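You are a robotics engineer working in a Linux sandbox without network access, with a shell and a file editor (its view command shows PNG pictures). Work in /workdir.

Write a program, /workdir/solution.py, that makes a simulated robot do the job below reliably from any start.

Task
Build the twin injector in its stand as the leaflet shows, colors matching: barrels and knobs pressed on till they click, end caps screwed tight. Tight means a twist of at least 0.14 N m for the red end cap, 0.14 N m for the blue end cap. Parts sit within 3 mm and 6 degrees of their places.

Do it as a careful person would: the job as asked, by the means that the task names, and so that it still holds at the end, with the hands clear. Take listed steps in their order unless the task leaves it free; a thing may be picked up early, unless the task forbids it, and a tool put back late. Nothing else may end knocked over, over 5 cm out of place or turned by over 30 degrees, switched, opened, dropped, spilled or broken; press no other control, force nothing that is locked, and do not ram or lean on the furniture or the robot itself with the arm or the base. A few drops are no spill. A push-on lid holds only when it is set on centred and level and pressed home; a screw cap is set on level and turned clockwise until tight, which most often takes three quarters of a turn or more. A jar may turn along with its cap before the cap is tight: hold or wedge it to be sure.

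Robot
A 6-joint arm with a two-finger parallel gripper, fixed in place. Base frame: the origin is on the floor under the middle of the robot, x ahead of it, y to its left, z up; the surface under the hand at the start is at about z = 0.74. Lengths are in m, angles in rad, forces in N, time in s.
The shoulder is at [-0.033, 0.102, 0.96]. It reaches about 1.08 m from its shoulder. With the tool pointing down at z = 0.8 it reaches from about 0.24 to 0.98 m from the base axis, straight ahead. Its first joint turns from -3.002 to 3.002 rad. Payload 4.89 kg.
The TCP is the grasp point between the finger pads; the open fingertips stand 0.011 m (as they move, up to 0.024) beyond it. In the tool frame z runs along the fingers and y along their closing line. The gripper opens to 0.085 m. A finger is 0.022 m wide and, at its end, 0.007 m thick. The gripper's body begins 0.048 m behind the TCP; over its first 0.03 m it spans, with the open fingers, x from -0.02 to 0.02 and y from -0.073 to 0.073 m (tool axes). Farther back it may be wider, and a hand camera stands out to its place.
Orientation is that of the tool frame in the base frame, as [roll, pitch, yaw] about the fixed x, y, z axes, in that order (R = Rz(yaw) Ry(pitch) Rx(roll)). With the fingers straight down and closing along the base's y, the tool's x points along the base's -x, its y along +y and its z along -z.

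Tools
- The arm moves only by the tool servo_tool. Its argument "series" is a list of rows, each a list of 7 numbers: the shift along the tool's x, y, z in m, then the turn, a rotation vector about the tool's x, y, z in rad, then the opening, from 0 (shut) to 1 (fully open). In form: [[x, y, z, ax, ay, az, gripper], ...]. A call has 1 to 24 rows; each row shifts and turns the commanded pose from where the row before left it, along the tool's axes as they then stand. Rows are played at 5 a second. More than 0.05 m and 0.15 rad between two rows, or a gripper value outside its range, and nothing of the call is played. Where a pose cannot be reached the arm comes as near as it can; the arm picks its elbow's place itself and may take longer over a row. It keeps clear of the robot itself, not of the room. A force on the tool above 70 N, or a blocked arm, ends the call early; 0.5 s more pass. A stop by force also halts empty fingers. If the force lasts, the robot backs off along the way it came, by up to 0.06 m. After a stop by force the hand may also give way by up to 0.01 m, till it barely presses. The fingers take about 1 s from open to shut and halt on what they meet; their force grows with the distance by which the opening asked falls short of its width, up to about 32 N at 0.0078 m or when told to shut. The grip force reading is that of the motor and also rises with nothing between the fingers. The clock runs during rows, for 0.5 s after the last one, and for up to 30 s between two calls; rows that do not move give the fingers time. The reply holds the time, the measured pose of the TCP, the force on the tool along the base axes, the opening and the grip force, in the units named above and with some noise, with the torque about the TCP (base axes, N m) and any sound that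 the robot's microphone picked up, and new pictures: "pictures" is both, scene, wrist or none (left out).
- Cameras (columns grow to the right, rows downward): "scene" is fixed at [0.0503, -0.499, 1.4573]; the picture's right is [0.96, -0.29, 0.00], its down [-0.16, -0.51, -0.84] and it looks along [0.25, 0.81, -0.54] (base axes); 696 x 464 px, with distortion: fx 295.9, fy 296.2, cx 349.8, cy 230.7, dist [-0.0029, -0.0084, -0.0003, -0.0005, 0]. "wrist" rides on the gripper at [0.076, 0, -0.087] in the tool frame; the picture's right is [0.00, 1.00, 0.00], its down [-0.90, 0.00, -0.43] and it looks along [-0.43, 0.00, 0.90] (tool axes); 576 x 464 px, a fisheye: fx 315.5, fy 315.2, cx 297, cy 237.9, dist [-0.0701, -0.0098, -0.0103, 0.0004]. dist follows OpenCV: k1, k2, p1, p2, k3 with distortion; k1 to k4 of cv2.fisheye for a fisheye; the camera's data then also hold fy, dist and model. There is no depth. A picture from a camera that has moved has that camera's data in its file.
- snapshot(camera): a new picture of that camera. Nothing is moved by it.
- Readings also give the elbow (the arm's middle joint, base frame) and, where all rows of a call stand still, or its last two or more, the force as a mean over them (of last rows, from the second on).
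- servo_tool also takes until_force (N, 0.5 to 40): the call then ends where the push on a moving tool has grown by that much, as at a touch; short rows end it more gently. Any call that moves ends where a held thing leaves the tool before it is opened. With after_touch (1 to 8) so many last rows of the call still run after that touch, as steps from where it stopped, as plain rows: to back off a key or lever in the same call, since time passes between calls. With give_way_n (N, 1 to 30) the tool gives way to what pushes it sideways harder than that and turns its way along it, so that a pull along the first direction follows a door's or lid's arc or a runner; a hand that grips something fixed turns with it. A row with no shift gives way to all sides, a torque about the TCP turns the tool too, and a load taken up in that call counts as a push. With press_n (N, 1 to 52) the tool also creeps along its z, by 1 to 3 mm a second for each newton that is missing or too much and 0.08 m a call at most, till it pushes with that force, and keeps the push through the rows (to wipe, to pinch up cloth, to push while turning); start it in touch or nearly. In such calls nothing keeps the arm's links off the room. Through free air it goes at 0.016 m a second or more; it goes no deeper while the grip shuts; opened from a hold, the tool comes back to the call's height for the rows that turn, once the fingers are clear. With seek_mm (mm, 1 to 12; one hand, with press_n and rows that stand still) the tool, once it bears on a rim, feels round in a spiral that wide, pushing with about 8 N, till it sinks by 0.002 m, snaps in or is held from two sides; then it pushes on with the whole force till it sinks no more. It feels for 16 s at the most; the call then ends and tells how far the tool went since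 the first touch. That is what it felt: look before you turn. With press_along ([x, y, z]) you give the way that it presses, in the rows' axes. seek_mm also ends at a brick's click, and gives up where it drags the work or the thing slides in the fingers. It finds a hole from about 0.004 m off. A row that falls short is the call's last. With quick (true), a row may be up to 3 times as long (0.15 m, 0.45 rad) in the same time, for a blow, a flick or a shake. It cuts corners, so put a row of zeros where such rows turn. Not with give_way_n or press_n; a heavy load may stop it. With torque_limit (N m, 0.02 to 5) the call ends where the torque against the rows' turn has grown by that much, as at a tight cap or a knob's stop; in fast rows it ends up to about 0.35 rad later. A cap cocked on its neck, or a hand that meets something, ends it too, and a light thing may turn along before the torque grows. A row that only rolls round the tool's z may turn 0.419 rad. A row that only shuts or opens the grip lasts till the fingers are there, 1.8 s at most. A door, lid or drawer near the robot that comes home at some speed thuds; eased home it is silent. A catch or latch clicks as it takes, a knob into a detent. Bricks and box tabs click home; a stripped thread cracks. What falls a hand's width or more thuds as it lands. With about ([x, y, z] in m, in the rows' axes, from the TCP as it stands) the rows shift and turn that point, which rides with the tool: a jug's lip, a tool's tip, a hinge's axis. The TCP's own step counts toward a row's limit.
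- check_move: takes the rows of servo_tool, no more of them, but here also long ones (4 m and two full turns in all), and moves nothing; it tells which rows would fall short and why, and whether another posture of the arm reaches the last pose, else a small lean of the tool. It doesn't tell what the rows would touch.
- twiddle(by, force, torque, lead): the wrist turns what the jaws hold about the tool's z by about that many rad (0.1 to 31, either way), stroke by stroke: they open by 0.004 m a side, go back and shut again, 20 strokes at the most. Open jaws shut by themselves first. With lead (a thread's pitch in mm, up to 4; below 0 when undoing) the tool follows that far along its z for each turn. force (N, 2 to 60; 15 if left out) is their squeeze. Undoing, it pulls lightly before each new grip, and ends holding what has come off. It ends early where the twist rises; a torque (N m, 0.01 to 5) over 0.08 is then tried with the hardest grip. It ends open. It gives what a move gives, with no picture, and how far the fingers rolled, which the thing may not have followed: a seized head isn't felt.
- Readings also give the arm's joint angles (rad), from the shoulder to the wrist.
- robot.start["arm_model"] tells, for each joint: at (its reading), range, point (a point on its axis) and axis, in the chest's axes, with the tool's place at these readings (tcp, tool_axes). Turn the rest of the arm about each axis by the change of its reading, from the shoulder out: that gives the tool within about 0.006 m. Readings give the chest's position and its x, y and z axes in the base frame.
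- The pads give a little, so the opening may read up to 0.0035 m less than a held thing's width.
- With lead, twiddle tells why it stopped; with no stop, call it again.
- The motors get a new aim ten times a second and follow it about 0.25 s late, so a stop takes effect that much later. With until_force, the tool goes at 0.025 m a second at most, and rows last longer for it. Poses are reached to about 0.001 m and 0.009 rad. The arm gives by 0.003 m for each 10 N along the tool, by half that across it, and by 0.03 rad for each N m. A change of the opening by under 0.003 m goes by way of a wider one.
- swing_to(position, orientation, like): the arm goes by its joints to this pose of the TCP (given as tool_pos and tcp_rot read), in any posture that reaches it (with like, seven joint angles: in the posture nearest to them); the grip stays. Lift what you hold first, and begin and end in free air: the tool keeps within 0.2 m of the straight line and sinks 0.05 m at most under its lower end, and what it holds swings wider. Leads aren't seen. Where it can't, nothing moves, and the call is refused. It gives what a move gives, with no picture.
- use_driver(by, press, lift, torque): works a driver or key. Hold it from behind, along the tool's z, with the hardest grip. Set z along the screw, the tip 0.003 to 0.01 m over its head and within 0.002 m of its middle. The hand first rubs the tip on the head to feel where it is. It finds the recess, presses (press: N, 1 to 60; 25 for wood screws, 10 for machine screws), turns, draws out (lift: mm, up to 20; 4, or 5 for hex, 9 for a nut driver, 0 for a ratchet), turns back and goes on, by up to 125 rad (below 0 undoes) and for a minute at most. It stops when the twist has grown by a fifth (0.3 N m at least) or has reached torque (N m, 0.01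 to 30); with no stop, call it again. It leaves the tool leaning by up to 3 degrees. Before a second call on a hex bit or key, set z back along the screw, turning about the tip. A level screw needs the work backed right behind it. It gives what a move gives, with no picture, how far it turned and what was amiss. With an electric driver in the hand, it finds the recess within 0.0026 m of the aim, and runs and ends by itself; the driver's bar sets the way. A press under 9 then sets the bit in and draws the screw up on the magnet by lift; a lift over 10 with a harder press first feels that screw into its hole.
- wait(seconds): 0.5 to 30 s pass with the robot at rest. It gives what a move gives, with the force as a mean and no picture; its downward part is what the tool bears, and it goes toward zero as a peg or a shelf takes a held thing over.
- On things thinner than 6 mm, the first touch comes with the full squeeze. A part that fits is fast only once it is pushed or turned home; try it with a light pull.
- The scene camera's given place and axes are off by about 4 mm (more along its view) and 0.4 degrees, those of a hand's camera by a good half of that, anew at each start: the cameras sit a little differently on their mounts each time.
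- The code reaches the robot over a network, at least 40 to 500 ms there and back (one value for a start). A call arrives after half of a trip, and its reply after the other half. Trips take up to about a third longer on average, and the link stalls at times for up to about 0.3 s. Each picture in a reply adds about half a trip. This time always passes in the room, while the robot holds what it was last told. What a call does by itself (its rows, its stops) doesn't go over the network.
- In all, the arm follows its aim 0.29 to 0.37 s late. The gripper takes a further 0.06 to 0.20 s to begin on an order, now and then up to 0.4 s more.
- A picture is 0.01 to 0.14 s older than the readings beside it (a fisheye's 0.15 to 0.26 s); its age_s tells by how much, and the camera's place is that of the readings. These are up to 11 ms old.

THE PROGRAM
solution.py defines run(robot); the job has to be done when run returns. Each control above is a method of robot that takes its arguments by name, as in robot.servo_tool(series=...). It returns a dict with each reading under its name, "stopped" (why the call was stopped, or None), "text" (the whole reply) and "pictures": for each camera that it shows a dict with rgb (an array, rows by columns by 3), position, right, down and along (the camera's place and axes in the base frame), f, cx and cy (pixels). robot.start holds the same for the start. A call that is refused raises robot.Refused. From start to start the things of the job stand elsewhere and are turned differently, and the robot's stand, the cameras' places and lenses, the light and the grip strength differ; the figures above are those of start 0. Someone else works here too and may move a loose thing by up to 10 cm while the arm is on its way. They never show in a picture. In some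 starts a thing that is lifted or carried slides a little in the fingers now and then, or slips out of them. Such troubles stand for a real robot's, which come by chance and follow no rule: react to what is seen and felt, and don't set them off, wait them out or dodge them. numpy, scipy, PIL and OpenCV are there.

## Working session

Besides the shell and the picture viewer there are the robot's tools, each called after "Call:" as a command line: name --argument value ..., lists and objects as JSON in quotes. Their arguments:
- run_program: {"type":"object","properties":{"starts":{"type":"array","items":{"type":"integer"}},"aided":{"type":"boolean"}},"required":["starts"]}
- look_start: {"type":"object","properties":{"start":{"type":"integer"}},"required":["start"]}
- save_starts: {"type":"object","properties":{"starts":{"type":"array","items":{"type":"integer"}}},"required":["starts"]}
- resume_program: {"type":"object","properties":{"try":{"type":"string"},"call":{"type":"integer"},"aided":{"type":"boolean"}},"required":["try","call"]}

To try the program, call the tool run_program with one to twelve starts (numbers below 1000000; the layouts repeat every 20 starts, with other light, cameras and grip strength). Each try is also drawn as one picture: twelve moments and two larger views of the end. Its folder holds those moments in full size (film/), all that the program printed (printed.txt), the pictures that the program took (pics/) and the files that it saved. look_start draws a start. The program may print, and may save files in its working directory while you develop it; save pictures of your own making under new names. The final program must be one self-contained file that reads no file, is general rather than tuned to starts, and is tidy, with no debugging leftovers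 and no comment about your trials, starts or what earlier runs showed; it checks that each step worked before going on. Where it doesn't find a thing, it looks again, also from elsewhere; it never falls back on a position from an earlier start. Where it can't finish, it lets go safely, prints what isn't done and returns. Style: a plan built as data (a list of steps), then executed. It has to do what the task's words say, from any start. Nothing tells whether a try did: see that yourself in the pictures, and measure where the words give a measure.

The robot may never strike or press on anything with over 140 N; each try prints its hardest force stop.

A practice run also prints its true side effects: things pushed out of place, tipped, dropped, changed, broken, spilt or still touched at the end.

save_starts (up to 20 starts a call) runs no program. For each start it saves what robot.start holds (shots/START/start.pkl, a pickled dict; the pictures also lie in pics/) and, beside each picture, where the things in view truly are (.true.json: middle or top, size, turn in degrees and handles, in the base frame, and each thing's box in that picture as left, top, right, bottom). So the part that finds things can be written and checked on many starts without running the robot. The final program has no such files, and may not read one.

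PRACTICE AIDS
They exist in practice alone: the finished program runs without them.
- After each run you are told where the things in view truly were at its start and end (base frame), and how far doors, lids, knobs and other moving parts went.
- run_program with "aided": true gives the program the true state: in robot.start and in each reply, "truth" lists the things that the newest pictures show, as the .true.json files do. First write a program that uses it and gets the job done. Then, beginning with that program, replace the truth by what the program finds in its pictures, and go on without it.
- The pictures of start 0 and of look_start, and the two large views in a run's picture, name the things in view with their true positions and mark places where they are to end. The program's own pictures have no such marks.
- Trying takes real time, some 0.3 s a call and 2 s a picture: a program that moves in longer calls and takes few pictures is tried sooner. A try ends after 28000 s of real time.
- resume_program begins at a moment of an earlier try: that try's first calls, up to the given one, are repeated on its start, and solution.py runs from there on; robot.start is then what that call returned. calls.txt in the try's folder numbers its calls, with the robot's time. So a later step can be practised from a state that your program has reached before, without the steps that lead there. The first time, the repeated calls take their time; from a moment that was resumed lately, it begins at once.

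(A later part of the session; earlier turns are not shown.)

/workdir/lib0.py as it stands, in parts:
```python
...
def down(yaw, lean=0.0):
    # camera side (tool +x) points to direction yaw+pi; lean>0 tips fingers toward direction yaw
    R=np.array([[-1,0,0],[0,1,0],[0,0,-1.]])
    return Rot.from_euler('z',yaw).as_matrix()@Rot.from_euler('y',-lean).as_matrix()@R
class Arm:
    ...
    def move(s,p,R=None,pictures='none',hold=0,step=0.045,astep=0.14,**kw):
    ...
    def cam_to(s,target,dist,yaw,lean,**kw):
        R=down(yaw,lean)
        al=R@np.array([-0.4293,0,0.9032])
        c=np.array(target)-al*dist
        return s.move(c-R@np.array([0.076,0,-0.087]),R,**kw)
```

View /workdir/v/a.png

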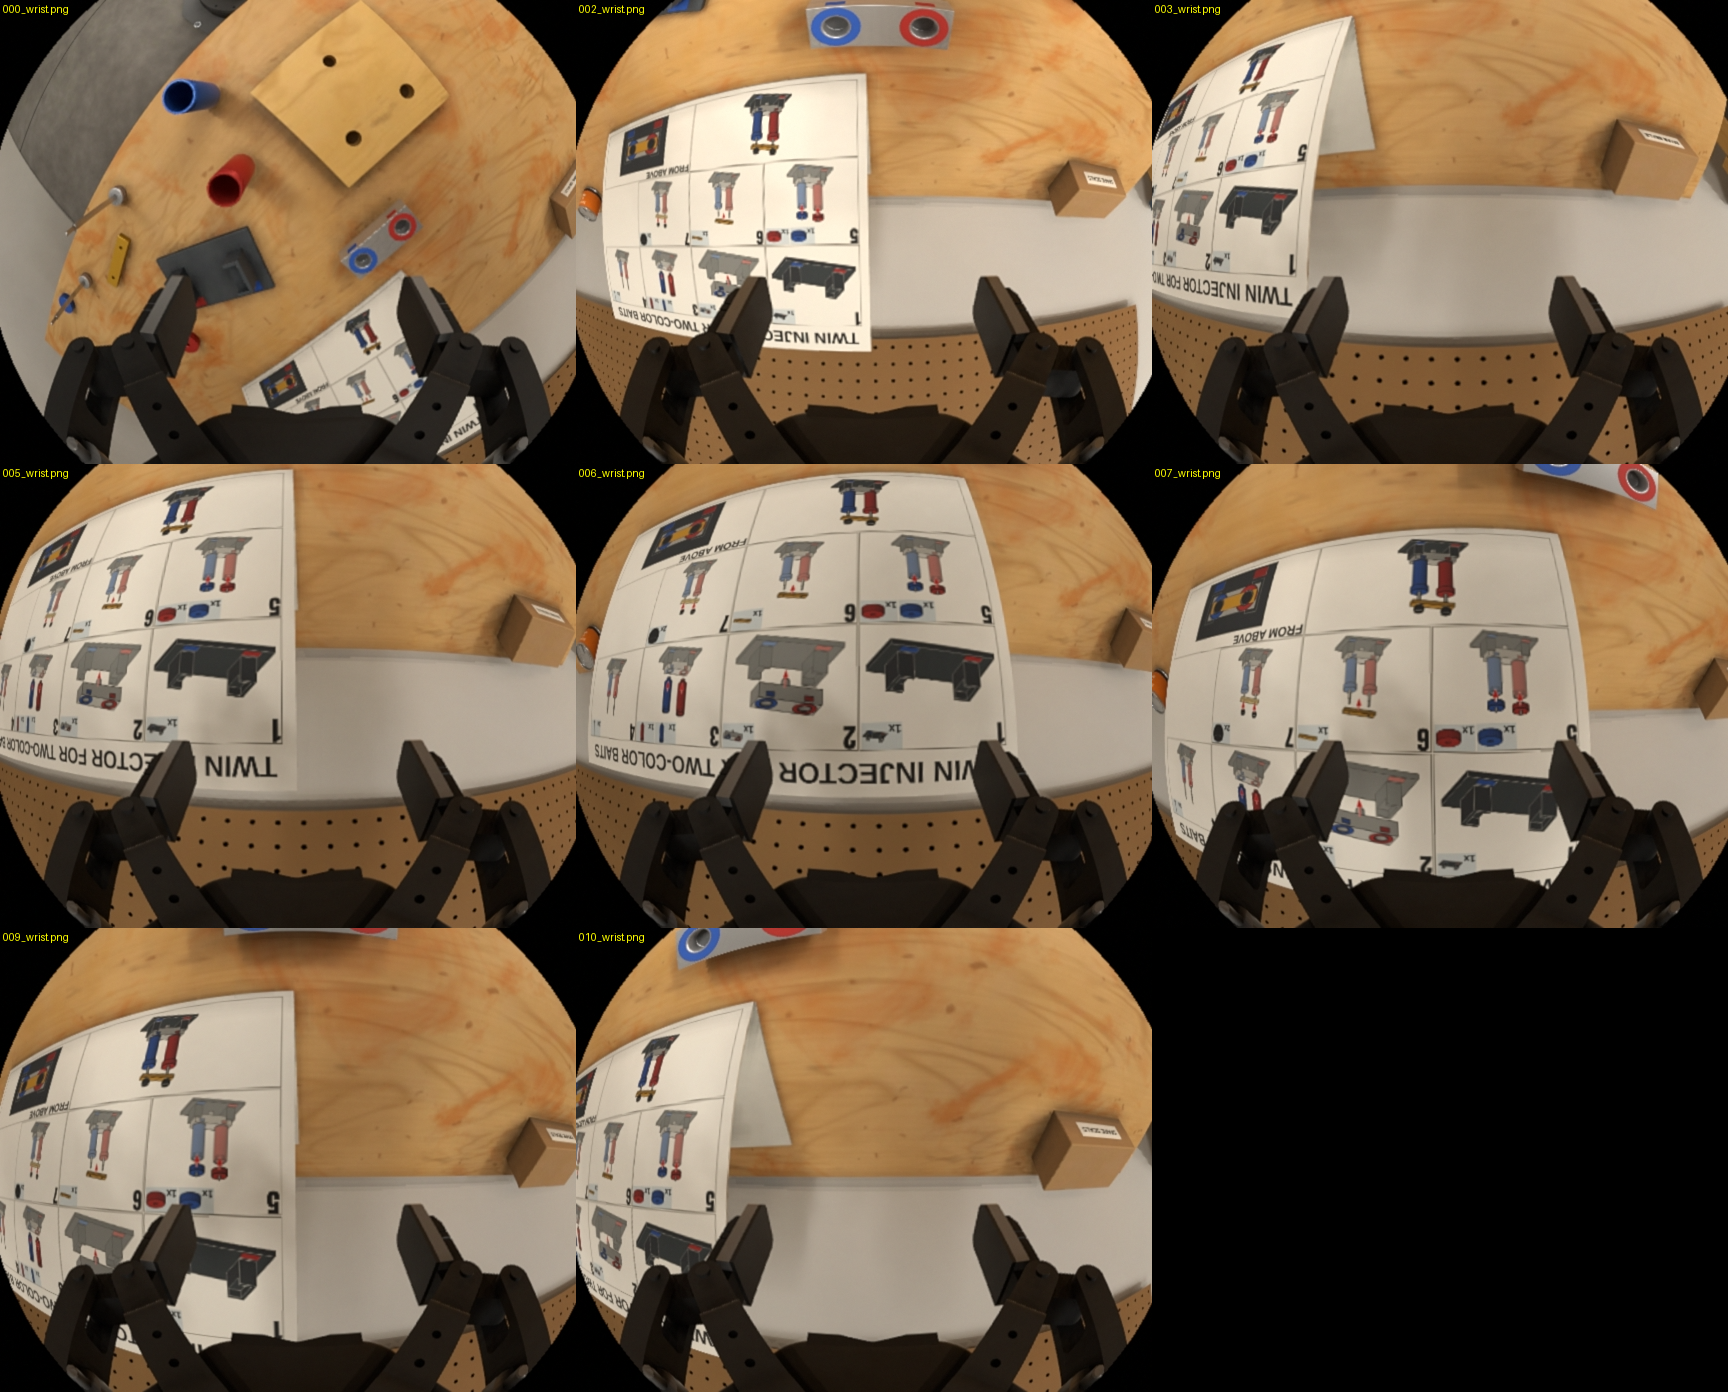

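```bash
cd /workdir; cat > ex1.py <<'E'
def run(robot):
    a=Arm(robot)
    T={}
    for t in robot.start['truth']: T.setdefault(t['name'],t)
    log=[]
    def shot(name,r):
        log.append((name,{k:v for k,v in r.items() if k not in ('text',)}))
        print(len(log),name,r['tool_pos'],r['tcp_rot'],r['stopped'],r['time_s'])
    y=np.radians(46)
    a.move([0.45,0.3,1.1],down(y))
    c=np.array(T['leaflet']['centre'])
    for dx,dz in [(-.1,.05),(0,.05),(.1,.05),(.1,-.05),(0,-.05),(-.1,-.05)]:
        t=np.array([c[0]+dx*.707+(dz*.4-0.025),c[1]-dx*.707+(dz*.4-0.025),c[2]+dz+0.01])
        shot('leaf',a.cam_to(t,0.17,y,np.radians(28),pictures='wrist',hold=2))
    a.move(a.p+[-0.05,-0.05,0.15],down(y))
    def up():
        p=a.p; p[2]=max(p[2],1.02); a.move(p)
    for name,z,d in [('injector stand',0.77,0.22),('gold yoke',0.75,0.16),('red end cap',0.755,0.15),('push-on knob',0.755,0.15),('red barrel',0.85,0.15),('plunger',0.88,0.15),('blending block',0.78,0.17)]:
        c=np.array(T[name]['centre']); c[2]=z
        az=np.arctan2(c[1],c[0])
        for yw,ln in [(az,-0.44),(az,0.2),(az-1.3,0.2)]:
            R=down(yw,ln); al=R@np.array([-0.4293,0,0.9032])
            p=c-al*d-R@np.array([0.076,0,-0.087])
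            up(); a.move([p[0],p[1],1.02],R)
            shot(name,a.move(p,R,pictures='wrist',hold=2))
    pickle.dump(log,open('log.pkl','wb'))
E
cat lib0.py ex1.py > solution.py
```

```text
(no output)
```

Call:
run_program --starts '[14]' --aided true

```text
start 14: the program ran to its end; ended at 164 s after 71 calls; force stops 0; side effects: none; picture: runs/003_start14/film.png
truly, at the start (base frame, m): injector stand middle [0.607, 0.198, 0.766], turned 31.0 degrees; blending block middle [0.212, 0.293, 0.765], turned 45.0 degrees; plunger middle [0.72, -0.17, 0.817], turned -42.0 degrees; plunger middle [0.868, 0.14, 0.817], turned -43.0 degrees; gold yoke middle [0.543, -0.035, 0.746], turned -171.0 degrees; red barrel middle [0.426, 0.163, 0.799], turned -10.0 degrees; red end cap middle [0.612, -0.11, 0.749], turned -1.0 degrees; push-on knob middle [0.666, -0.189, 0.752], turned -64.0 degrees; blue barrel middle [0.524, 0.387, 0.799], turned 64.0 degrees; blue end cap middle [0.503, 0.085, 0.749], turned 139.0 degrees; push-on knob middle [0.719, 0.105, 0.752], turned 140.0 degrees; barrel board middle [0.345, 0.337, 0.751], turned -32.0 degrees; leaflet middle [0.742, 0.398, 0.873], turned -43.0 degrees
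truly, at the end (base frame, m): injector stand middle [0.607, 0.198, 0.766], turned 31.0 degrees; blending block middle [0.212, 0.293, 0.765], turned 45.0 degrees; plunger middle [0.72, -0.17, 0.817], turned -43.0 degrees; plunger middle [0.868, 0.14, 0.817], turned -43.0 degrees; gold yoke middle [0.543, -0.035, 0.746], turned -171.0 degrees; red barrel middle [0.426, 0.163, 0.799], turned -10.0 degrees; red end cap middle [0.612, -0.11, 0.749], turned -1.0 degrees; push-on knob middle [0.666, -0.189, 0.752], turned -64.0 degrees; blue barrel middle [0.524, 0.387, 0.799], turned 64.0 degrees; blue end cap middle [0.503, 0.085, 0.749], turned 139.0 degrees; push-on knob middle [0.719, 0.105, 0.752], turned 140.0 degrees; barrel board middle [0.345, 0.337, 0.751], turned -32.0 degrees
1 leaf [0.6454, 0.4442, 0.9901] [3.136, 0.483, -2.333] None 4.8
2 leaf [0.7165, 0.3718, 0.995] [-3.138, 0.494, -2.346] None 7.1
3 leaf [0.7877, 0.3007, 0.9929] [-3.138, 0.483, -2.335] None 9.3
4 leaf [0.7478, 0.2611, 0.893] [3.135, 0.492, -2.339] None 11.6
5 leaf [0.6774, 0.3328, 0.8932] [-3.138, 0.487, -2.336] None 13.8
6 leaf [0.6064, 0.4042, 0.8935] [3.14, 0.485, -2.34] None 16.1
7 injector stand [0.6383, 0.2085, 0.8783] [-3.14, -0.438, -2.826] None 23.7
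8 injector stand [0.5678, 0.1834, 0.8755] [3.138, 0.197, -2.829] None 30.1
9 injector stand [0.5851, 0.2328, 0.8757] [-3.141, 0.201, 2.154] None 37.5
10 gold yoke [0.5739, -0.0351, 0.7962] [-3.136, -0.443, 3.068] None 44.7
11 gold yoke [0.5397, -0.0352, 0.8067] [3.137, 0.201, 3.077] None 51.5
12 gold yoke [0.543, -0.0308, 0.8077] [3.142, 0.2, 1.78] None 59.2
13 red end cap [0.6422, -0.1168, 0.7933] [-3.14, -0.438, 2.962] None 67.0
14 red end cap [0.6141, -0.108, 0.8068] [3.138, 0.199, 2.963] None 74.0
15 red end cap [0.6134, -0.1129, 0.8043] [-3.141, 0.202, 1.66] None 81.8
16 push-on knob [0.6963, -0.1968, 0.7939] [3.141, -0.44, 2.868] None 89.8
17 push-on knob [0.6685, -0.1906, 0.8042] [3.14, 0.203, 2.859] None 96.8
18 push-on knob [0.6679, -0.1882, 0.8026] [-3.141, 0.199, 1.565] None 104.5
19 red barrel [0.4566, 0.1723, 0.8886] [3.138, -0.44, -2.774] None 112.9
20 red barrel [0.4274, 0.1646, 0.9001] [3.138, 0.199, -2.775] None 118.9
21 red barrel [0.4279, 0.1618, 0.8975] [-3.14, 0.201, 2.206] None 125.9
22 plunger [0.7489, -0.1772, 0.92] [3.14, -0.438, 2.917] None 133.1
23 plunger [0.7212, -0.1698, 0.9294] [3.141, 0.202, 2.909] None 138.9
24 plunger [0.7181, -0.1689, 0.9285] [-3.138, 0.204, 1.611] None 145.9
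25 blending block [0.2299, 0.3186, 0.8384] [3.131, -0.442, -2.194] None 154.8
26 blending block [0.2177, 0.3024, 1.0143] [3.138, -0.12, -2.197] None 160.0
27 blending block [0.2177, 0.3025, 1.0147] [3.138, -0.12, -2.197] None 164.0
```

```bash
cd /workdir; ls runs/003_start14; python3 - <<'E'
import pickle,numpy as np
from PIL import Image
log=pickle.load(open('runs/003_start14/log.pkl','rb'))
W=Image.new('RGB',(576*3,464*2))
for i in range(6):
    W.paste(Image.fromarray(log[i][1]['pictures']['wrist']['rgb']).rotate(180),(576*(i%3),464*(i//3)))
W.save('v/a.png')
W=Image.new('RGB',(576*3,464*3))
for i in range(9):
    W.paste(Image.fromarray(log[i+6][1]['pictures']['wrist']['rgb']),(576*(i%3),464*(i//3)))
W.save('v/b.png')
W=Image.new('RGB',(576*3,464*4))
for i in range(12):
    W.paste(Image.fromarray(log[i+15][1]['pictures']['wrist']['rgb']),(576*(i%3),464*(i//3)))
W.save('v/c.png')
E
```

```text
calls.txt
film
film.png
log.pkl
pics
printed.txt
solution.py
```

View /workdir/v/a.png

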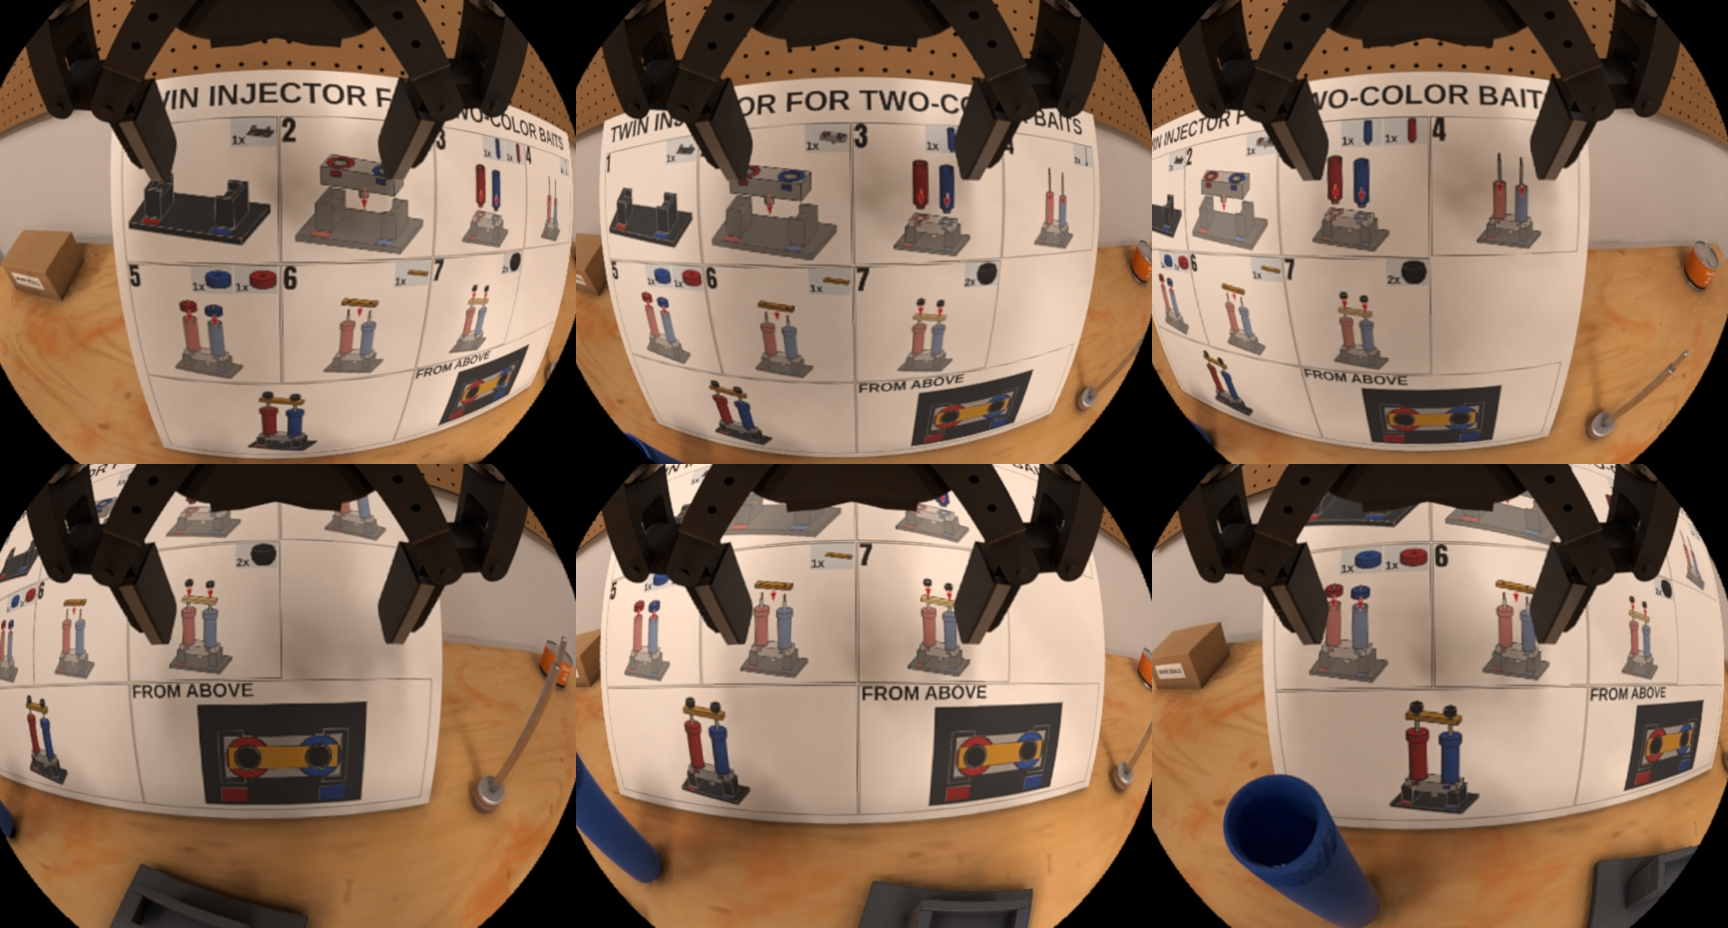

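View /workdir/v/b.png

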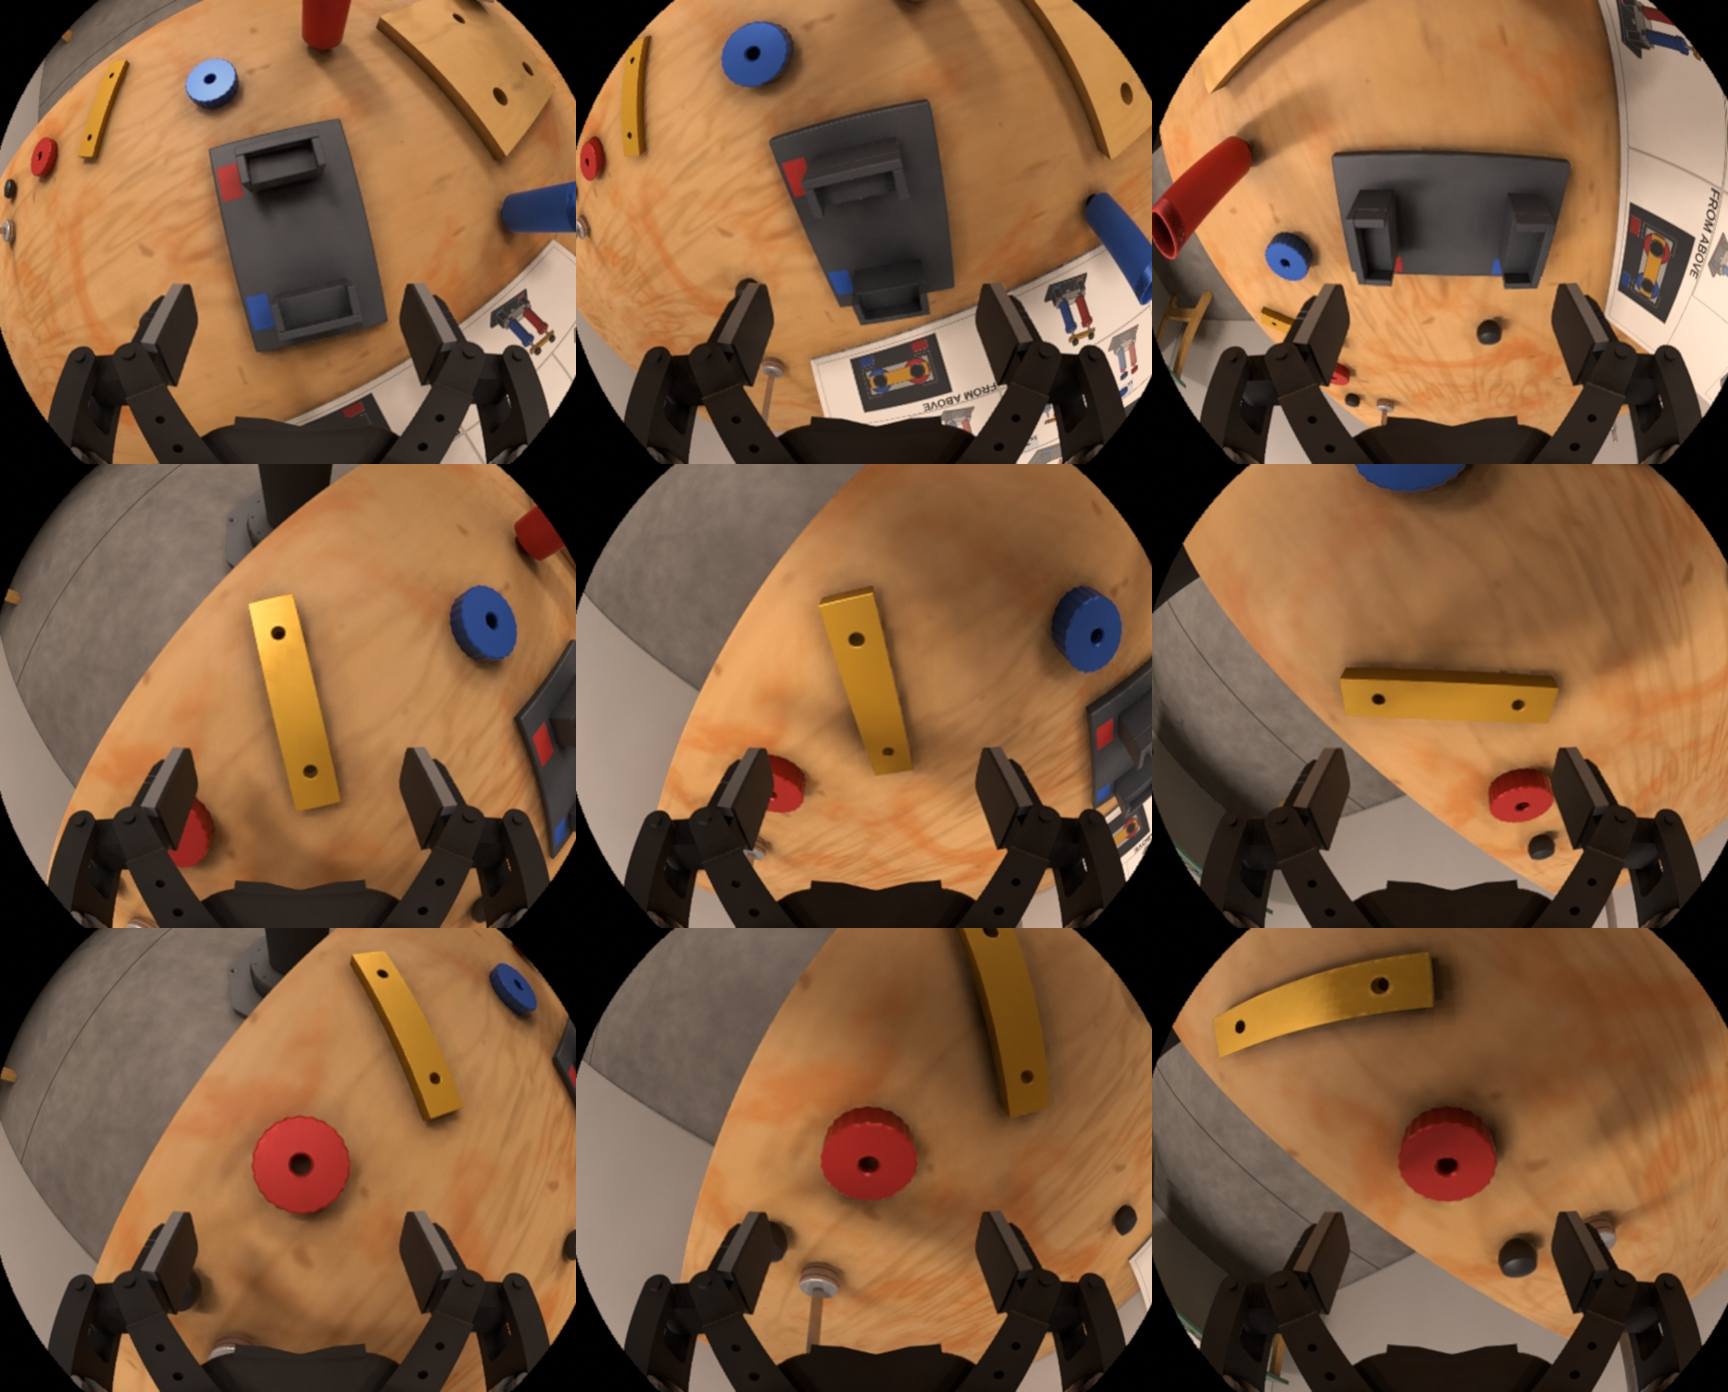

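View /workdir/v/c.png

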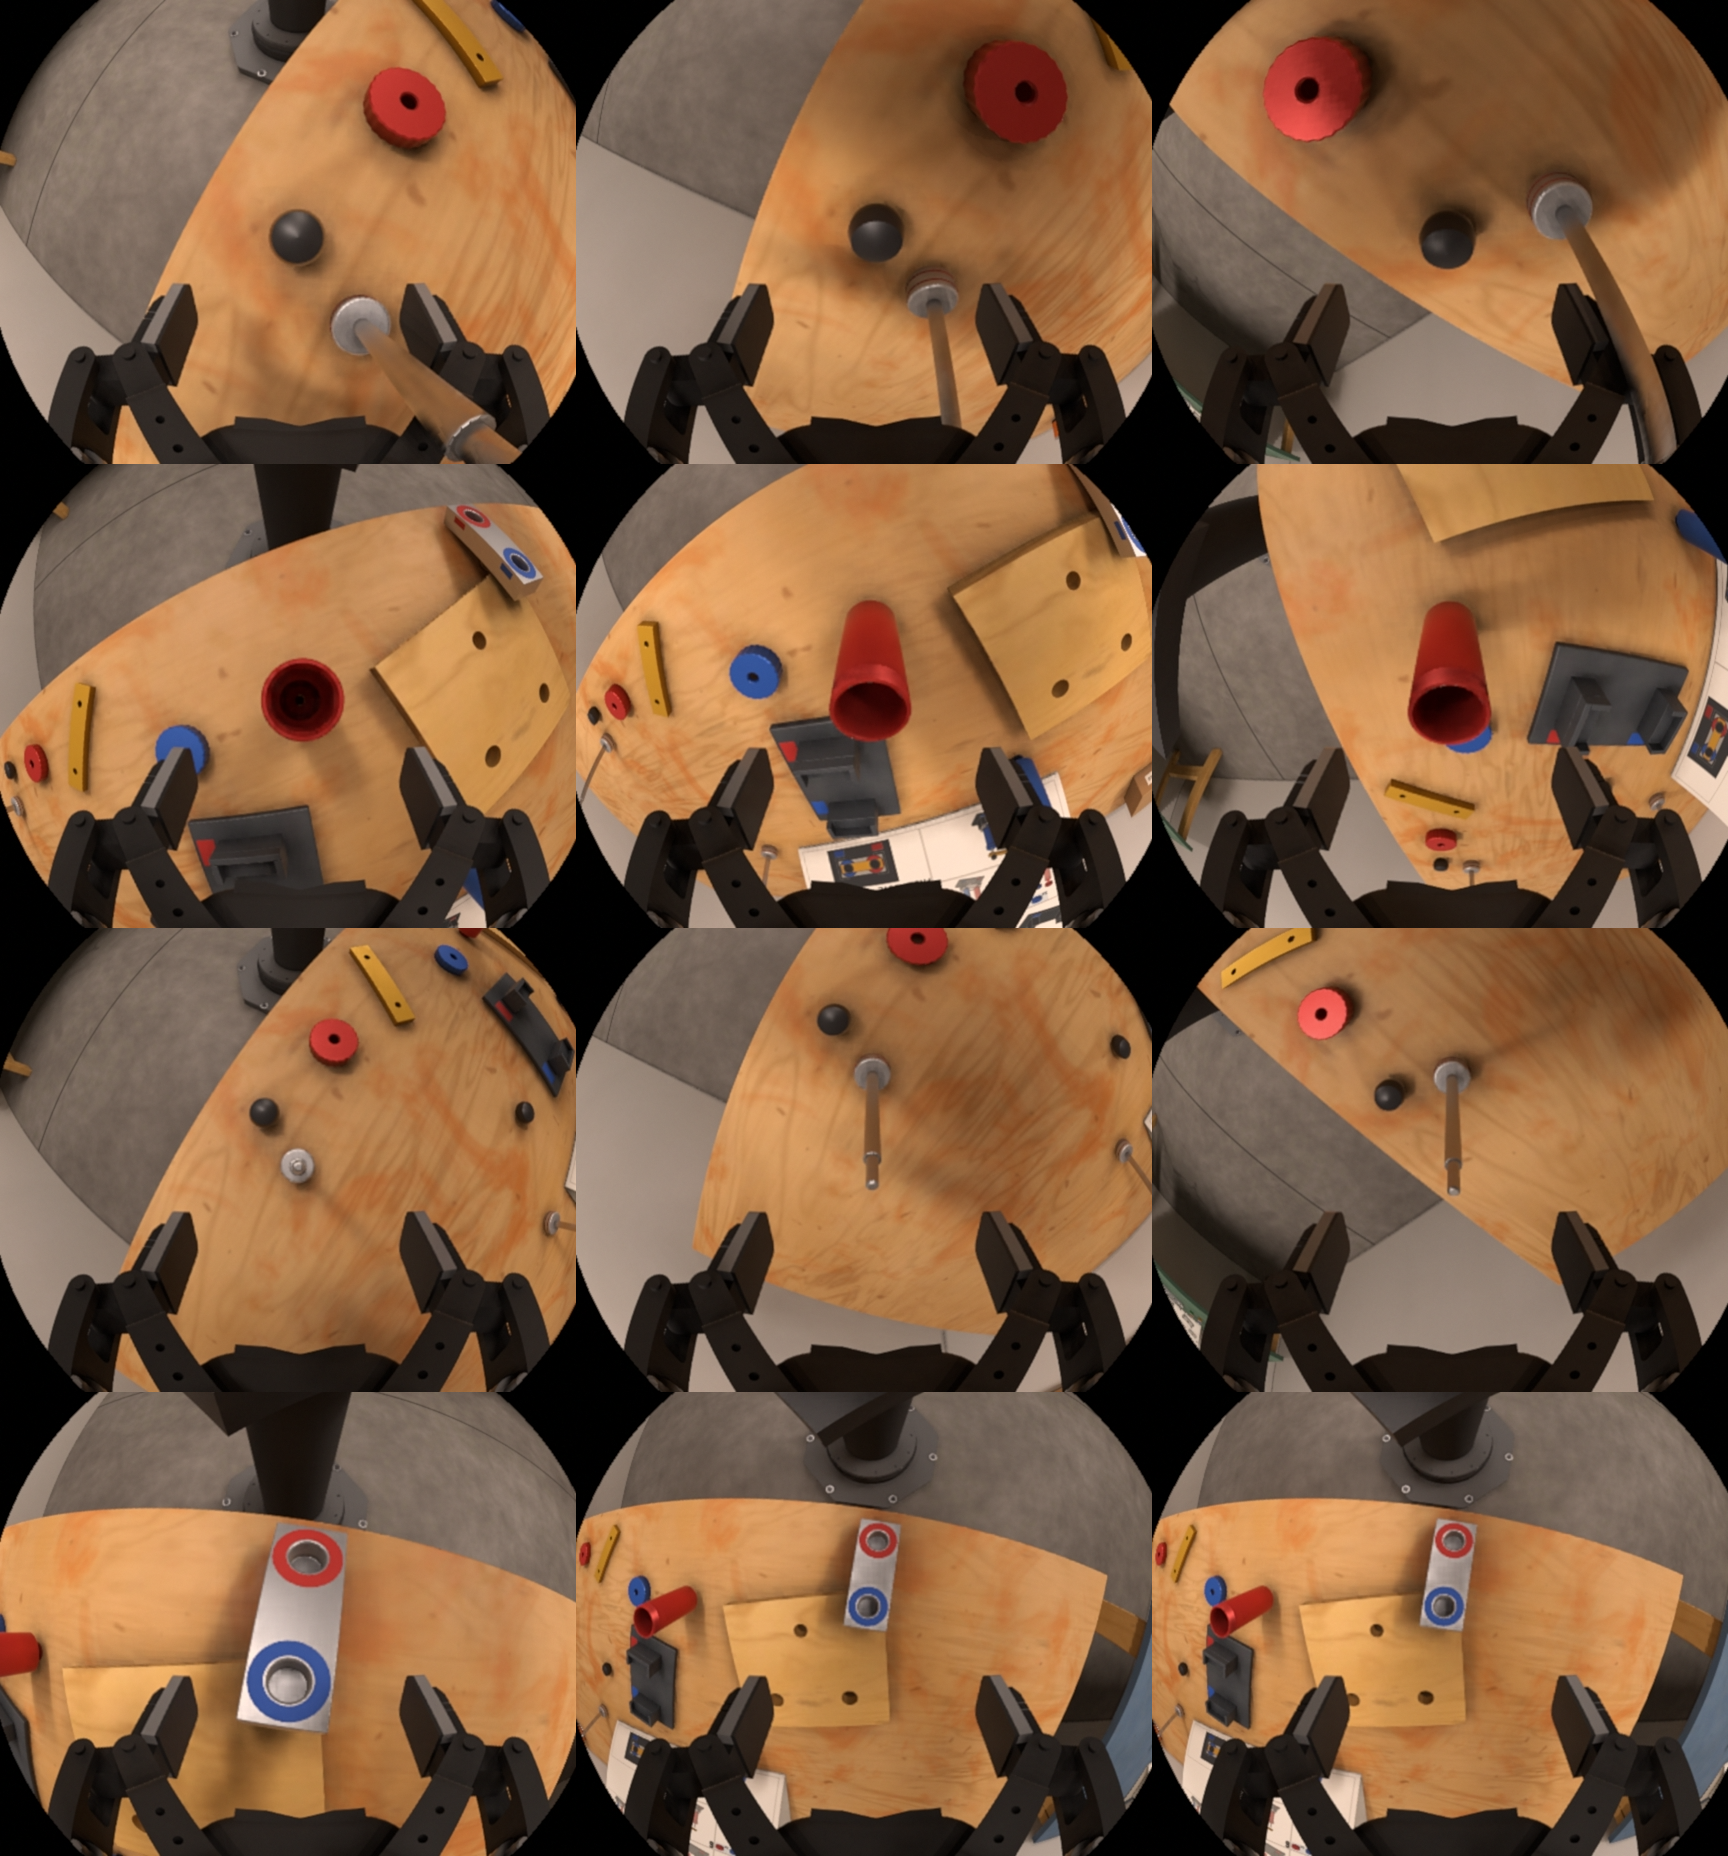

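```bash
cd /workdir; cat > cam.py <<'E'
import numpy as np, cv2, pickle
from scipy.spatial.transform import Rotation as Rot
from scipy.optimize import least_squares
class View:
    def __init__(s,pic,corr=None):
        s.rgb=pic['rgb']; s.p0=np.array(pic['position'],float)
        M=np.stack([pic['right'],pic['down'],pic['along']],1)
        u,_,vt=np.linalg.svd(M); s.R0=u@vt
        s.K0=np.array([pic['f'],pic['fy'],pic['cx'],pic['cy']],float); s.k0=np.array(pic['dist'],float)
        s.set(np.zeros(12) if corr is None else corr)
    def set(s,c):
        c=np.r_[c,np.zeros(12-len(c))]
        s.p=s.p0+s.R0@c[:3]; s.R=s.R0@Rot.from_rotvec(c[3:6]).as_matrix()
        s.K=s.K0+c[6:10]; s.k=s.k0+np.r_[c[10:12],0,0]
    def project(s,P):
        q=(np.asarray(P)-s.p)@s.R
        r=np.hypot(q[...,0],q[...,1])+1e-12; t=np.arctan2(r,q[...,2]); t2=t*t;k=s.k
        d=t*(1+t2*(k[0]+t2*(k[1]+t2*(k[2]+t2*k[3]))))
        d=np.where(t>1.2,10,d)
        return np.stack([s.K[0]*d*q[...,0]/r+s.K[2],s.K[1]*d*q[...,1]/r+s.K[3]],-1)
    def rays(s,uv):
        m=(np.asarray(uv,float)-s.K[2:])/s.K[:2]; d=np.linalg.norm(m,axis=-1)+1e-12; t=d.copy();k=s.k
        for _ in range(12):
            t2=t*t; t=d/(1+t2*(k[0]+t2*(k[1]+t2*(k[2]+t2*k[3]))))
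        return np.concatenate([m*(np.sin(t)/d)[...,None],np.cos(t)[...,None]],-1)@s.R.T
    def hit(s,uv,z):
        r=s.rays(uv); return s.p+r*((z-s.p[2])/r[...,2])[...,None]
    def ortho(s,c,z,half,res,yaw=0):
        g=np.arange(-half,half+1e-9,res); X,Y=np.meshgrid(g,-g)
        P=np.stack([c[0]+np.cos(yaw)*X-np.sin(yaw)*Y,c[1]+np.sin(yaw)*X+np.cos(yaw)*Y,np.full_like(X,z)],-1)
        uv=s.project(P).astype(np.float32)
        return cv2.remap(s.rgb,uv[...,0],uv[...,1],cv2.INTER_CUBIC),uv
E
cat > cal1.py <<'E'
from cam import *
import sys,itertools
log=pickle.load(open(sys.argv[1],'rb'))
V=[View(r['pictures']['wrist']) for n,r in log if n!='leaf']
sift=cv2.SIFT_create(contrastThreshold=0.01)
F=[]
for v in V:
    c=v.hit(np.array([297,170.]),0.74); h=v.p[2]-0.74
    im,uv=v.ortho(c,0.74,0.25,0.0007)
    g=cv2.cvtColor(im,cv2.COLOR_RGB2GRAY).astype(np.float32)
    hsv=cv2.cvtColor(im,cv2.COLOR_RGB2HSV)
    m=((hsv[...,0]>6)&(hsv[...,0]<19)&(hsv[...,1]>80)&(hsv[...,2]>70)&(uv[...,1]<400)).astype(np.uint8)
    m=cv2.erode(m,np.ones((21,21)))
    gb=im[...,1].astype(np.float32)+1
    n=np.log(cv2.GaussianBlur(gb,(0,0),1.2)/cv2.GaussianBlur(gb,(0,0),8))
    F.append((c,np.clip(128+n*1200,0,255).astype(np.uint8),m,uv))
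M=[]
for i,j in itertools.combinations(range(len(V)),2):
    ci,ni,mi,ui=F[i]
    if np.linalg.norm(ci-F[j][0])>0.2: continue
    im,uj=V[j].ortho(ci,0.74,0.25,0.0007)
    hsv=cv2.cvtColor(im,cv2.COLOR_RGB2HSV)
    mj=cv2.erode(((hsv[...,0]>6)&(hsv[...,0]<19)&(hsv[...,1]>80)&(hsv[...,2]>70)&(uj[...,1]<400)).astype(np.uint8),np.ones((21,21)))
    gb=im[...,1].astype(np.float32)+1
    nj=np.clip(128+np.log(cv2.GaussianBlur(gb,(0,0),1.2)/cv2.GaussianBlur(gb,(0,0),8))*1200,0,255).astype(np.uint8)
    pts=cv2.goodFeaturesToTrack(ni,60,0.05,20,mask=mi&mj,blockSize=15)
    if pts is None: continue
    for x,y in pts[:,0].astype(int):
        w,s=14,12
        if min(x,y)<w+s or max(x,y)>ni.shape[0]-w-s-1: continue
        r=cv2.matchTemplate(nj[y-w-s:y+w+s+1,x-w-s:x+w+s+1],ni[y-w:y+w+1,x-w:x+w+1],cv2.TM_CCOEFF_NORMED)
        _,mx,_,(a,b)=cv2.minMaxLoc(r)
        if mx<0.8 or min(a,b)==0 or max(a,b)==2*s: continue
        p=r[b-1:b+2,a-1:a+2]
        gx=(p[1,2]-p[1,0])/2;gy=(p[2,1]-p[0,1])/2
        H=np.array([[p[1,2]+p[1,0]-2*p[1,1],(p[2,2]+p[0,0]-p[0,2]-p[2,0])/4],[0,p[2,1]+p[0,1]-2*p[1,1]]]);H[1,0]=H[0,1]
        d=-np.linalg.solve(H,[gx,gy])
        if abs(d).max()>1: continue
        q=cv2.getRectSubPix(np.ascontiguousarray(uj[...,0]),(1,1),(float(x+a-s+d[0]),float(y+b-s+d[1])))[0,0],cv2.getRectSubPix(np.ascontiguousarray(uj[...,1]),(1,1),(float(x+a-s+d[0]),float(y+b-s+d[1])))[0,0]
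        M.append((i,j,*ui[y,x],*q))
M=np.array(M);print(len(M))
I=M[:,0].astype(int);J=M[:,1].astype(int)
def res(c,z):
    A=np.zeros((len(M),3));B=np.zeros((len(M),2))
    for k,v in enumerate(V):
        v.set(c); A[I==k]=v.hit(M[I==k,2:4],z)
    for k,v in enumerate(V): B[J==k]=v.project(A[J==k])
    return (B-M[:,4:6]).ravel()
print('raw',np.median(abs(res(np.zeros(6),.74))))
np.set_printoptions(precision=4,suppress=True)
for name,f,n in [('6',lambda x:res(x*1e-3,.74),6),('6+z',lambda x:res(x[:6]*1e-3,.74+x[6]*1e-3),7),('all',lambda x:res(np.r_[x[:6]*1e-3,x[7:11],x[11:13]*1e-3],.74+x[6]*1e-3),13)]:
    o=least_squares(f,np.zeros(n),loss='cauchy',f_scale=0.4)
    print(name,o.x,np.median(abs(o.fun)), np.sqrt(np.diag(np.linalg.inv(o.jac.T@o.jac)))*.3)
r=f(o.x).reshape(-1,2)
for k in range(len(V)):
    if (J==k).sum(): print(k,(J==k).sum(),np.median(r[J==k],0),np.median(abs(r[J==k])))
E
time python3 cal1.py runs/003_start14/log.pkl
```

```text
1744
raw 0.7177741722471751
6 [-0.7367  0.5643 -1.1217 -0.5159  2.2967  2.3639] 0.42190919068002586 [0.0379 0.0322 0.0246 0.1276 0.1496 0.1106]
6+z [-0.8553 -0.0336 -0.225  -0.6478  2.085   2.5382 -1.0877] 0.3516412664283024 [0.0356 0.0333 0.0375 0.1113 0.1387 0.1091 0.0331]
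all [-0.8189  0.0838 -0.3296 -2.5143  2.972   2.9062 -1.0604  0.1163 -0.0088
  0.2853  0.6544  0.5457 -0.2925] 0.33648923106552786 [0.0375 0.0365 0.074  0.4182 0.4573 0.1173 0.0325 0.1092 0.0988 0.1337
 0.1262 0.7149 0.6043]
1 12 [-0.1408  0.0573] 0.30978858584120417
2 62 [ 0.0075 -0.3224] 0.3121990918195934
4 13 [-0.1911 -0.0528] 0.4706817949769828
5 58 [0.2026 0.1631] 0.699585429717331
6 74 [-0.2846 -0.0345] 0.3997830610267741
7 69 [0.2358 0.3757] 0.4909650224553417
8 70 [-0.285  -0.3445] 0.6370839644582986
9 149 [-0.1173 -0.2208] 0.2835272233401014
10 107 [ 0.0911 -0.0551] 0.37210545181606847
11 89 [-0.1947 -0.1154] 0.5431466181856166
12 36 [ 0.3088 -0.1022] 0.4378826691133497
13 80 [ 0.2445 -0.1035] 0.3579143779225973
14 111 [ 0.2173 -0.2032] 0.5422221903532716
15 263 [0.0743 0.2164] 0.2623979758656816
16 224 [ 0.1238 -0.0431] 0.24204088877567642
17 230 [ 0.0094 -0.051 ] 0.3118952478722292
19 23 [-0.2013 -0.1131] 1.1280963570364548
20 74 [-0.1014  0.1295] 0.17833082745332263
real	0m23.272s
user	0m23.536s
sys	0m2.886s
```

```bash
cd /workdir; cat > ex1.py <<'E'
def run(robot):
    np.set_printoptions(precision=2,suppress=True,linewidth=200)
    a=Arm(robot)
    P=np.array([0.6,0.0,0.98]);R=down(0.3)
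    def rep(n):
        print(n.ljust(12),(a.p-P)*1e3,Rot.from_matrix(a.R@R.T).as_rotvec()*1e3,a.last['time_s'],a.last['force'],a.last.get('mean force'),a.last['moment'],a.last['width'],a.last['grip_force'],a.last['stopped'])
    def S(rows,**k):
        a.last=robot.servo_tool(series=rows,**k)
    Z=[0]*6+[1]
    a.move(P,R);rep('arrive')
    for i in range(3): S([Z]);rep('zero')
    for i in range(2): a.last=robot.wait(seconds=1);rep('wait')
    for i in range(5): a.move(P,R);rep('correct')
    for i in range(6): S([[0.0003,0,0,0,0,0,1]]);rep('x.3')
    for i in range(4): S([[0,0.001,0,0,0,0,1]]);rep('y1')
    for i in range(4): S([[0,0,0.01,0,0,0,1]]);rep('z10')
    for i in range(2): S([[0,0,-0.01,0,0,0,1]]*2);rep('z-20')
    for i in range(3): S([[0,0,0.002,0,0,0,1]]*10,until_force=3);rep('z20uf')
    for i in range(3): S([[0,0,-0.02,0,0,0,1]]);rep('z-20')
    for i in range(4): S([[0,0,0,0.002,0,0,1]]);rep('rx2')
    for k in range(3):
        a.move(P+[0.1,-0.1,0.05],down(1.0));
        a.move(P,R,hold=2);rep('arrive')
        for i in range(3): a.move(P,R);rep('correct')
    for g in [0.5,0.2,0,0.6,1]:
        S([[0]*6+[g]]);rep('g%g'%g)
    print(a.last['text'])
    r=robot.check_move(series=[[0.5,0,0,0,0,0,1]]); print(r)
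    r=robot.check_move(series=[[-0.5,0,0.2,0,0,0,1]]); print(r)
    r=robot.check_move(series=[[-0.05,0,0,0,0,0,1]]); print(r)
    r=robot.snapshot(camera='wrist'); print({k:v for k,v in r.items() if k!='pictures'})
E
cat lib0.py ex1.py > solution.py
```

```text
(no output)
```

Call:
run_program --starts '[9]'

```text
start 9: the program ran to its end; ended at 73 s after 61 calls; force stops 0; side effects: none; picture: runs/004_start9/film.png
truly, at the start (base frame, m): injector stand middle [0.743, 0.075, 0.766], turned 110.0 degrees; blending block middle [0.672, 0.324, 0.764], turned -45.0 degrees; plunger middle [0.605, -0.074, 0.817], turned 162.0 degrees; plunger middle [0.772, -0.21, 0.817], turned -61.0 degrees; gold yoke middle [0.728, -0.109, 0.746], turned -32.0 degrees; red barrel middle [0.574, 0.133, 0.799], turned 29.0 degrees; red end cap middle [0.902, -0.002, 0.749], turned -66.0 degrees; push-on knob middle [0.942, -0.16, 0.752], turned 117.0 degrees; blue barrel middle [0.472, 0.09, 0.799], turned 175.0 degrees; blue end cap middle [0.842, -0.312, 0.749], turned -77.0 degrees; push-on knob middle [0.881, -0.086, 0.752], turned 152.0 degrees; barrel board middle [0.467, 0.283, 0.751], turned -45.0 degrees
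truly, at the end (base frame, m): injector stand middle [0.743, 0.075, 0.766], turned 110.0 degrees; blending block middle [0.672, 0.324, 0.764], turned -45.0 degrees; plunger middle [0.605, -0.074, 0.817], turned 162.0 degrees; plunger middle [0.772, -0.21, 0.817], turned -61.0 degrees; gold yoke middle [0.728, -0.109, 0.746], turned -32.0 degrees; red barrel middle [0.574, 0.133, 0.799], turned 29.0 degrees; red end cap middle [0.902, -0.002, 0.749], turned -66.0 degrees; push-on knob middle [0.942, -0.16, 0.752], turned 117.0 degrees; blue barrel middle [0.472, 0.09, 0.799], turned 175.0 degrees; blue end cap middle [0.842, -0.312, 0.749], turned -77.0 degrees; push-on knob middle [0.881, -0.086, 0.752], turned 152.0 degrees; barrel board middle [0.467, 0.283, 0.751], turned -45.0 degrees
.4 ] 61.7 [0.5, 0.2, 0.3] [-0.14, 0.15, -0.02] [0.03, 0.0, 0.01] 0.0851 0.1 None
correct      [ 0.2  0.1 -0.3] [ 2.41 -2.39  0.6 ] 62.7 [1.1, 0.3, -0.1] None [-0.02, 0.01, 0.02] 0.0851 0.1 None
correct      [-0.1 -0.2  0.8] [-6.23  1.21  0.6 ] 63.7 [-0.6, -0.3, -0.2] None [0.0, 0.0, 0.04] 0.0851 0.0 None
correct      [ 0.  -0.2  0.8] [6.37 5.11 0.58] 64.6 [-0.7, -0.3, -0.7] None [0.02, 0.02, 0.0] 0.0851 0.0 None
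g0.5         [ 0.  -0.2  0.8] [6.37 5.11 0.58] 66.2 [0.9, 0.7, 0.0] [-0.41, -0.19, -0.09] [-0.03, 0.0, 0.01] 0.0419 0.1 None
g0.2         [ 0.  -0.3  0.8] [6.37 5.11 0.58] 67.5 [-0.4, 0.2, -0.3] [0.02, 0.03, 0.17] [0.02, 0.02, 0.01] 0.0171 0.1 None
g0           [ 0.  -0.3  0.8] [6.37 5.11 0.58] 68.9 [-0.1, 0.3, -0.1] [-0.08, -0.08, -0.08] [-0.02, 0.01, -0.03] 0.0 20.5 None
g0.6         [ 0.  -0.2  0.8] [6.37 5.11 0.58] 70.7 [0.4, 0.3, 0.2] [0.0, 0.09, 0.05] [-0.02, 0.02, -0.05] 0.0516 0.1 None
g1           [ 0.  -0.3  0.8] [6.37 5.11 0.58] 72.2 [0.5, -0.3, 0.9] [0.04, -0.01, -0.07] [0.0, -0.03, -0.04] 0.0852 0.1 None
time_s: 72.2
tool_pos: [0.6, -0.0003, 0.9808]
tcp_rot: [3.134, -0.003, -2.841]
force: [0.5, -0.3, 0.9]
mean force: [0.04, -0.01, -0.07]
moment: [0.0, -0.03, -0.04]
width: 0.0852
grip_force: 0.1
joint angles: [-0.253, 0.155, 0.0, 1.827, 1.974, 1.567, -0.552]
elbow: [0.127, -0.0073, 1.3812]
joints allow a turn about the tool's z of: [3.491, -2.443]
chest position: [-0.0002, 0.0001, 0.96]
chest axes: [[1.0, 0.0, 0.0], [0.0, 1.0, 0.0], [0.0, 0.0, 1.0]]
{'stopped': None, 'text': "would fall short: row 1 (row 1: the arm would meet the robot's body; short by 0.099 m and 0.0 rad; no clear posture reaches the last pose from here; it does with the tool turned by [-0.07, 0.244, 0.0] rad about the base axes)", 'would fall short': "row 1 (row 1: the arm would meet the robot's body; short by 0.099 m and 0.0 rad; no clear posture reaches the last pose from here; it does with the tool turned by [-0.07, 0.244, 0.0] rad about the base axes)", 'pictures': {}}
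{'stopped': None, 'text': 'would fall short: row 1 (row 1: joint 3 at its end (1 is at the shoulder); short by 0.116 m and 0.0 rad; no clear posture reaches the last pose from here)', 'would fall short': 'row 1 (row 1: joint 3 at its end (1 is at the shoulder); short by 0.116 m and 0.0 rad; no clear posture reaches the last pose from here)', 'pictures': {}}
{'stopped': None, 'text': 'every row is in reach', 'every row is in reach': '', 'pictures': {}}
{'stopped': None, 'text': 'taken', 'taken': ''}
```

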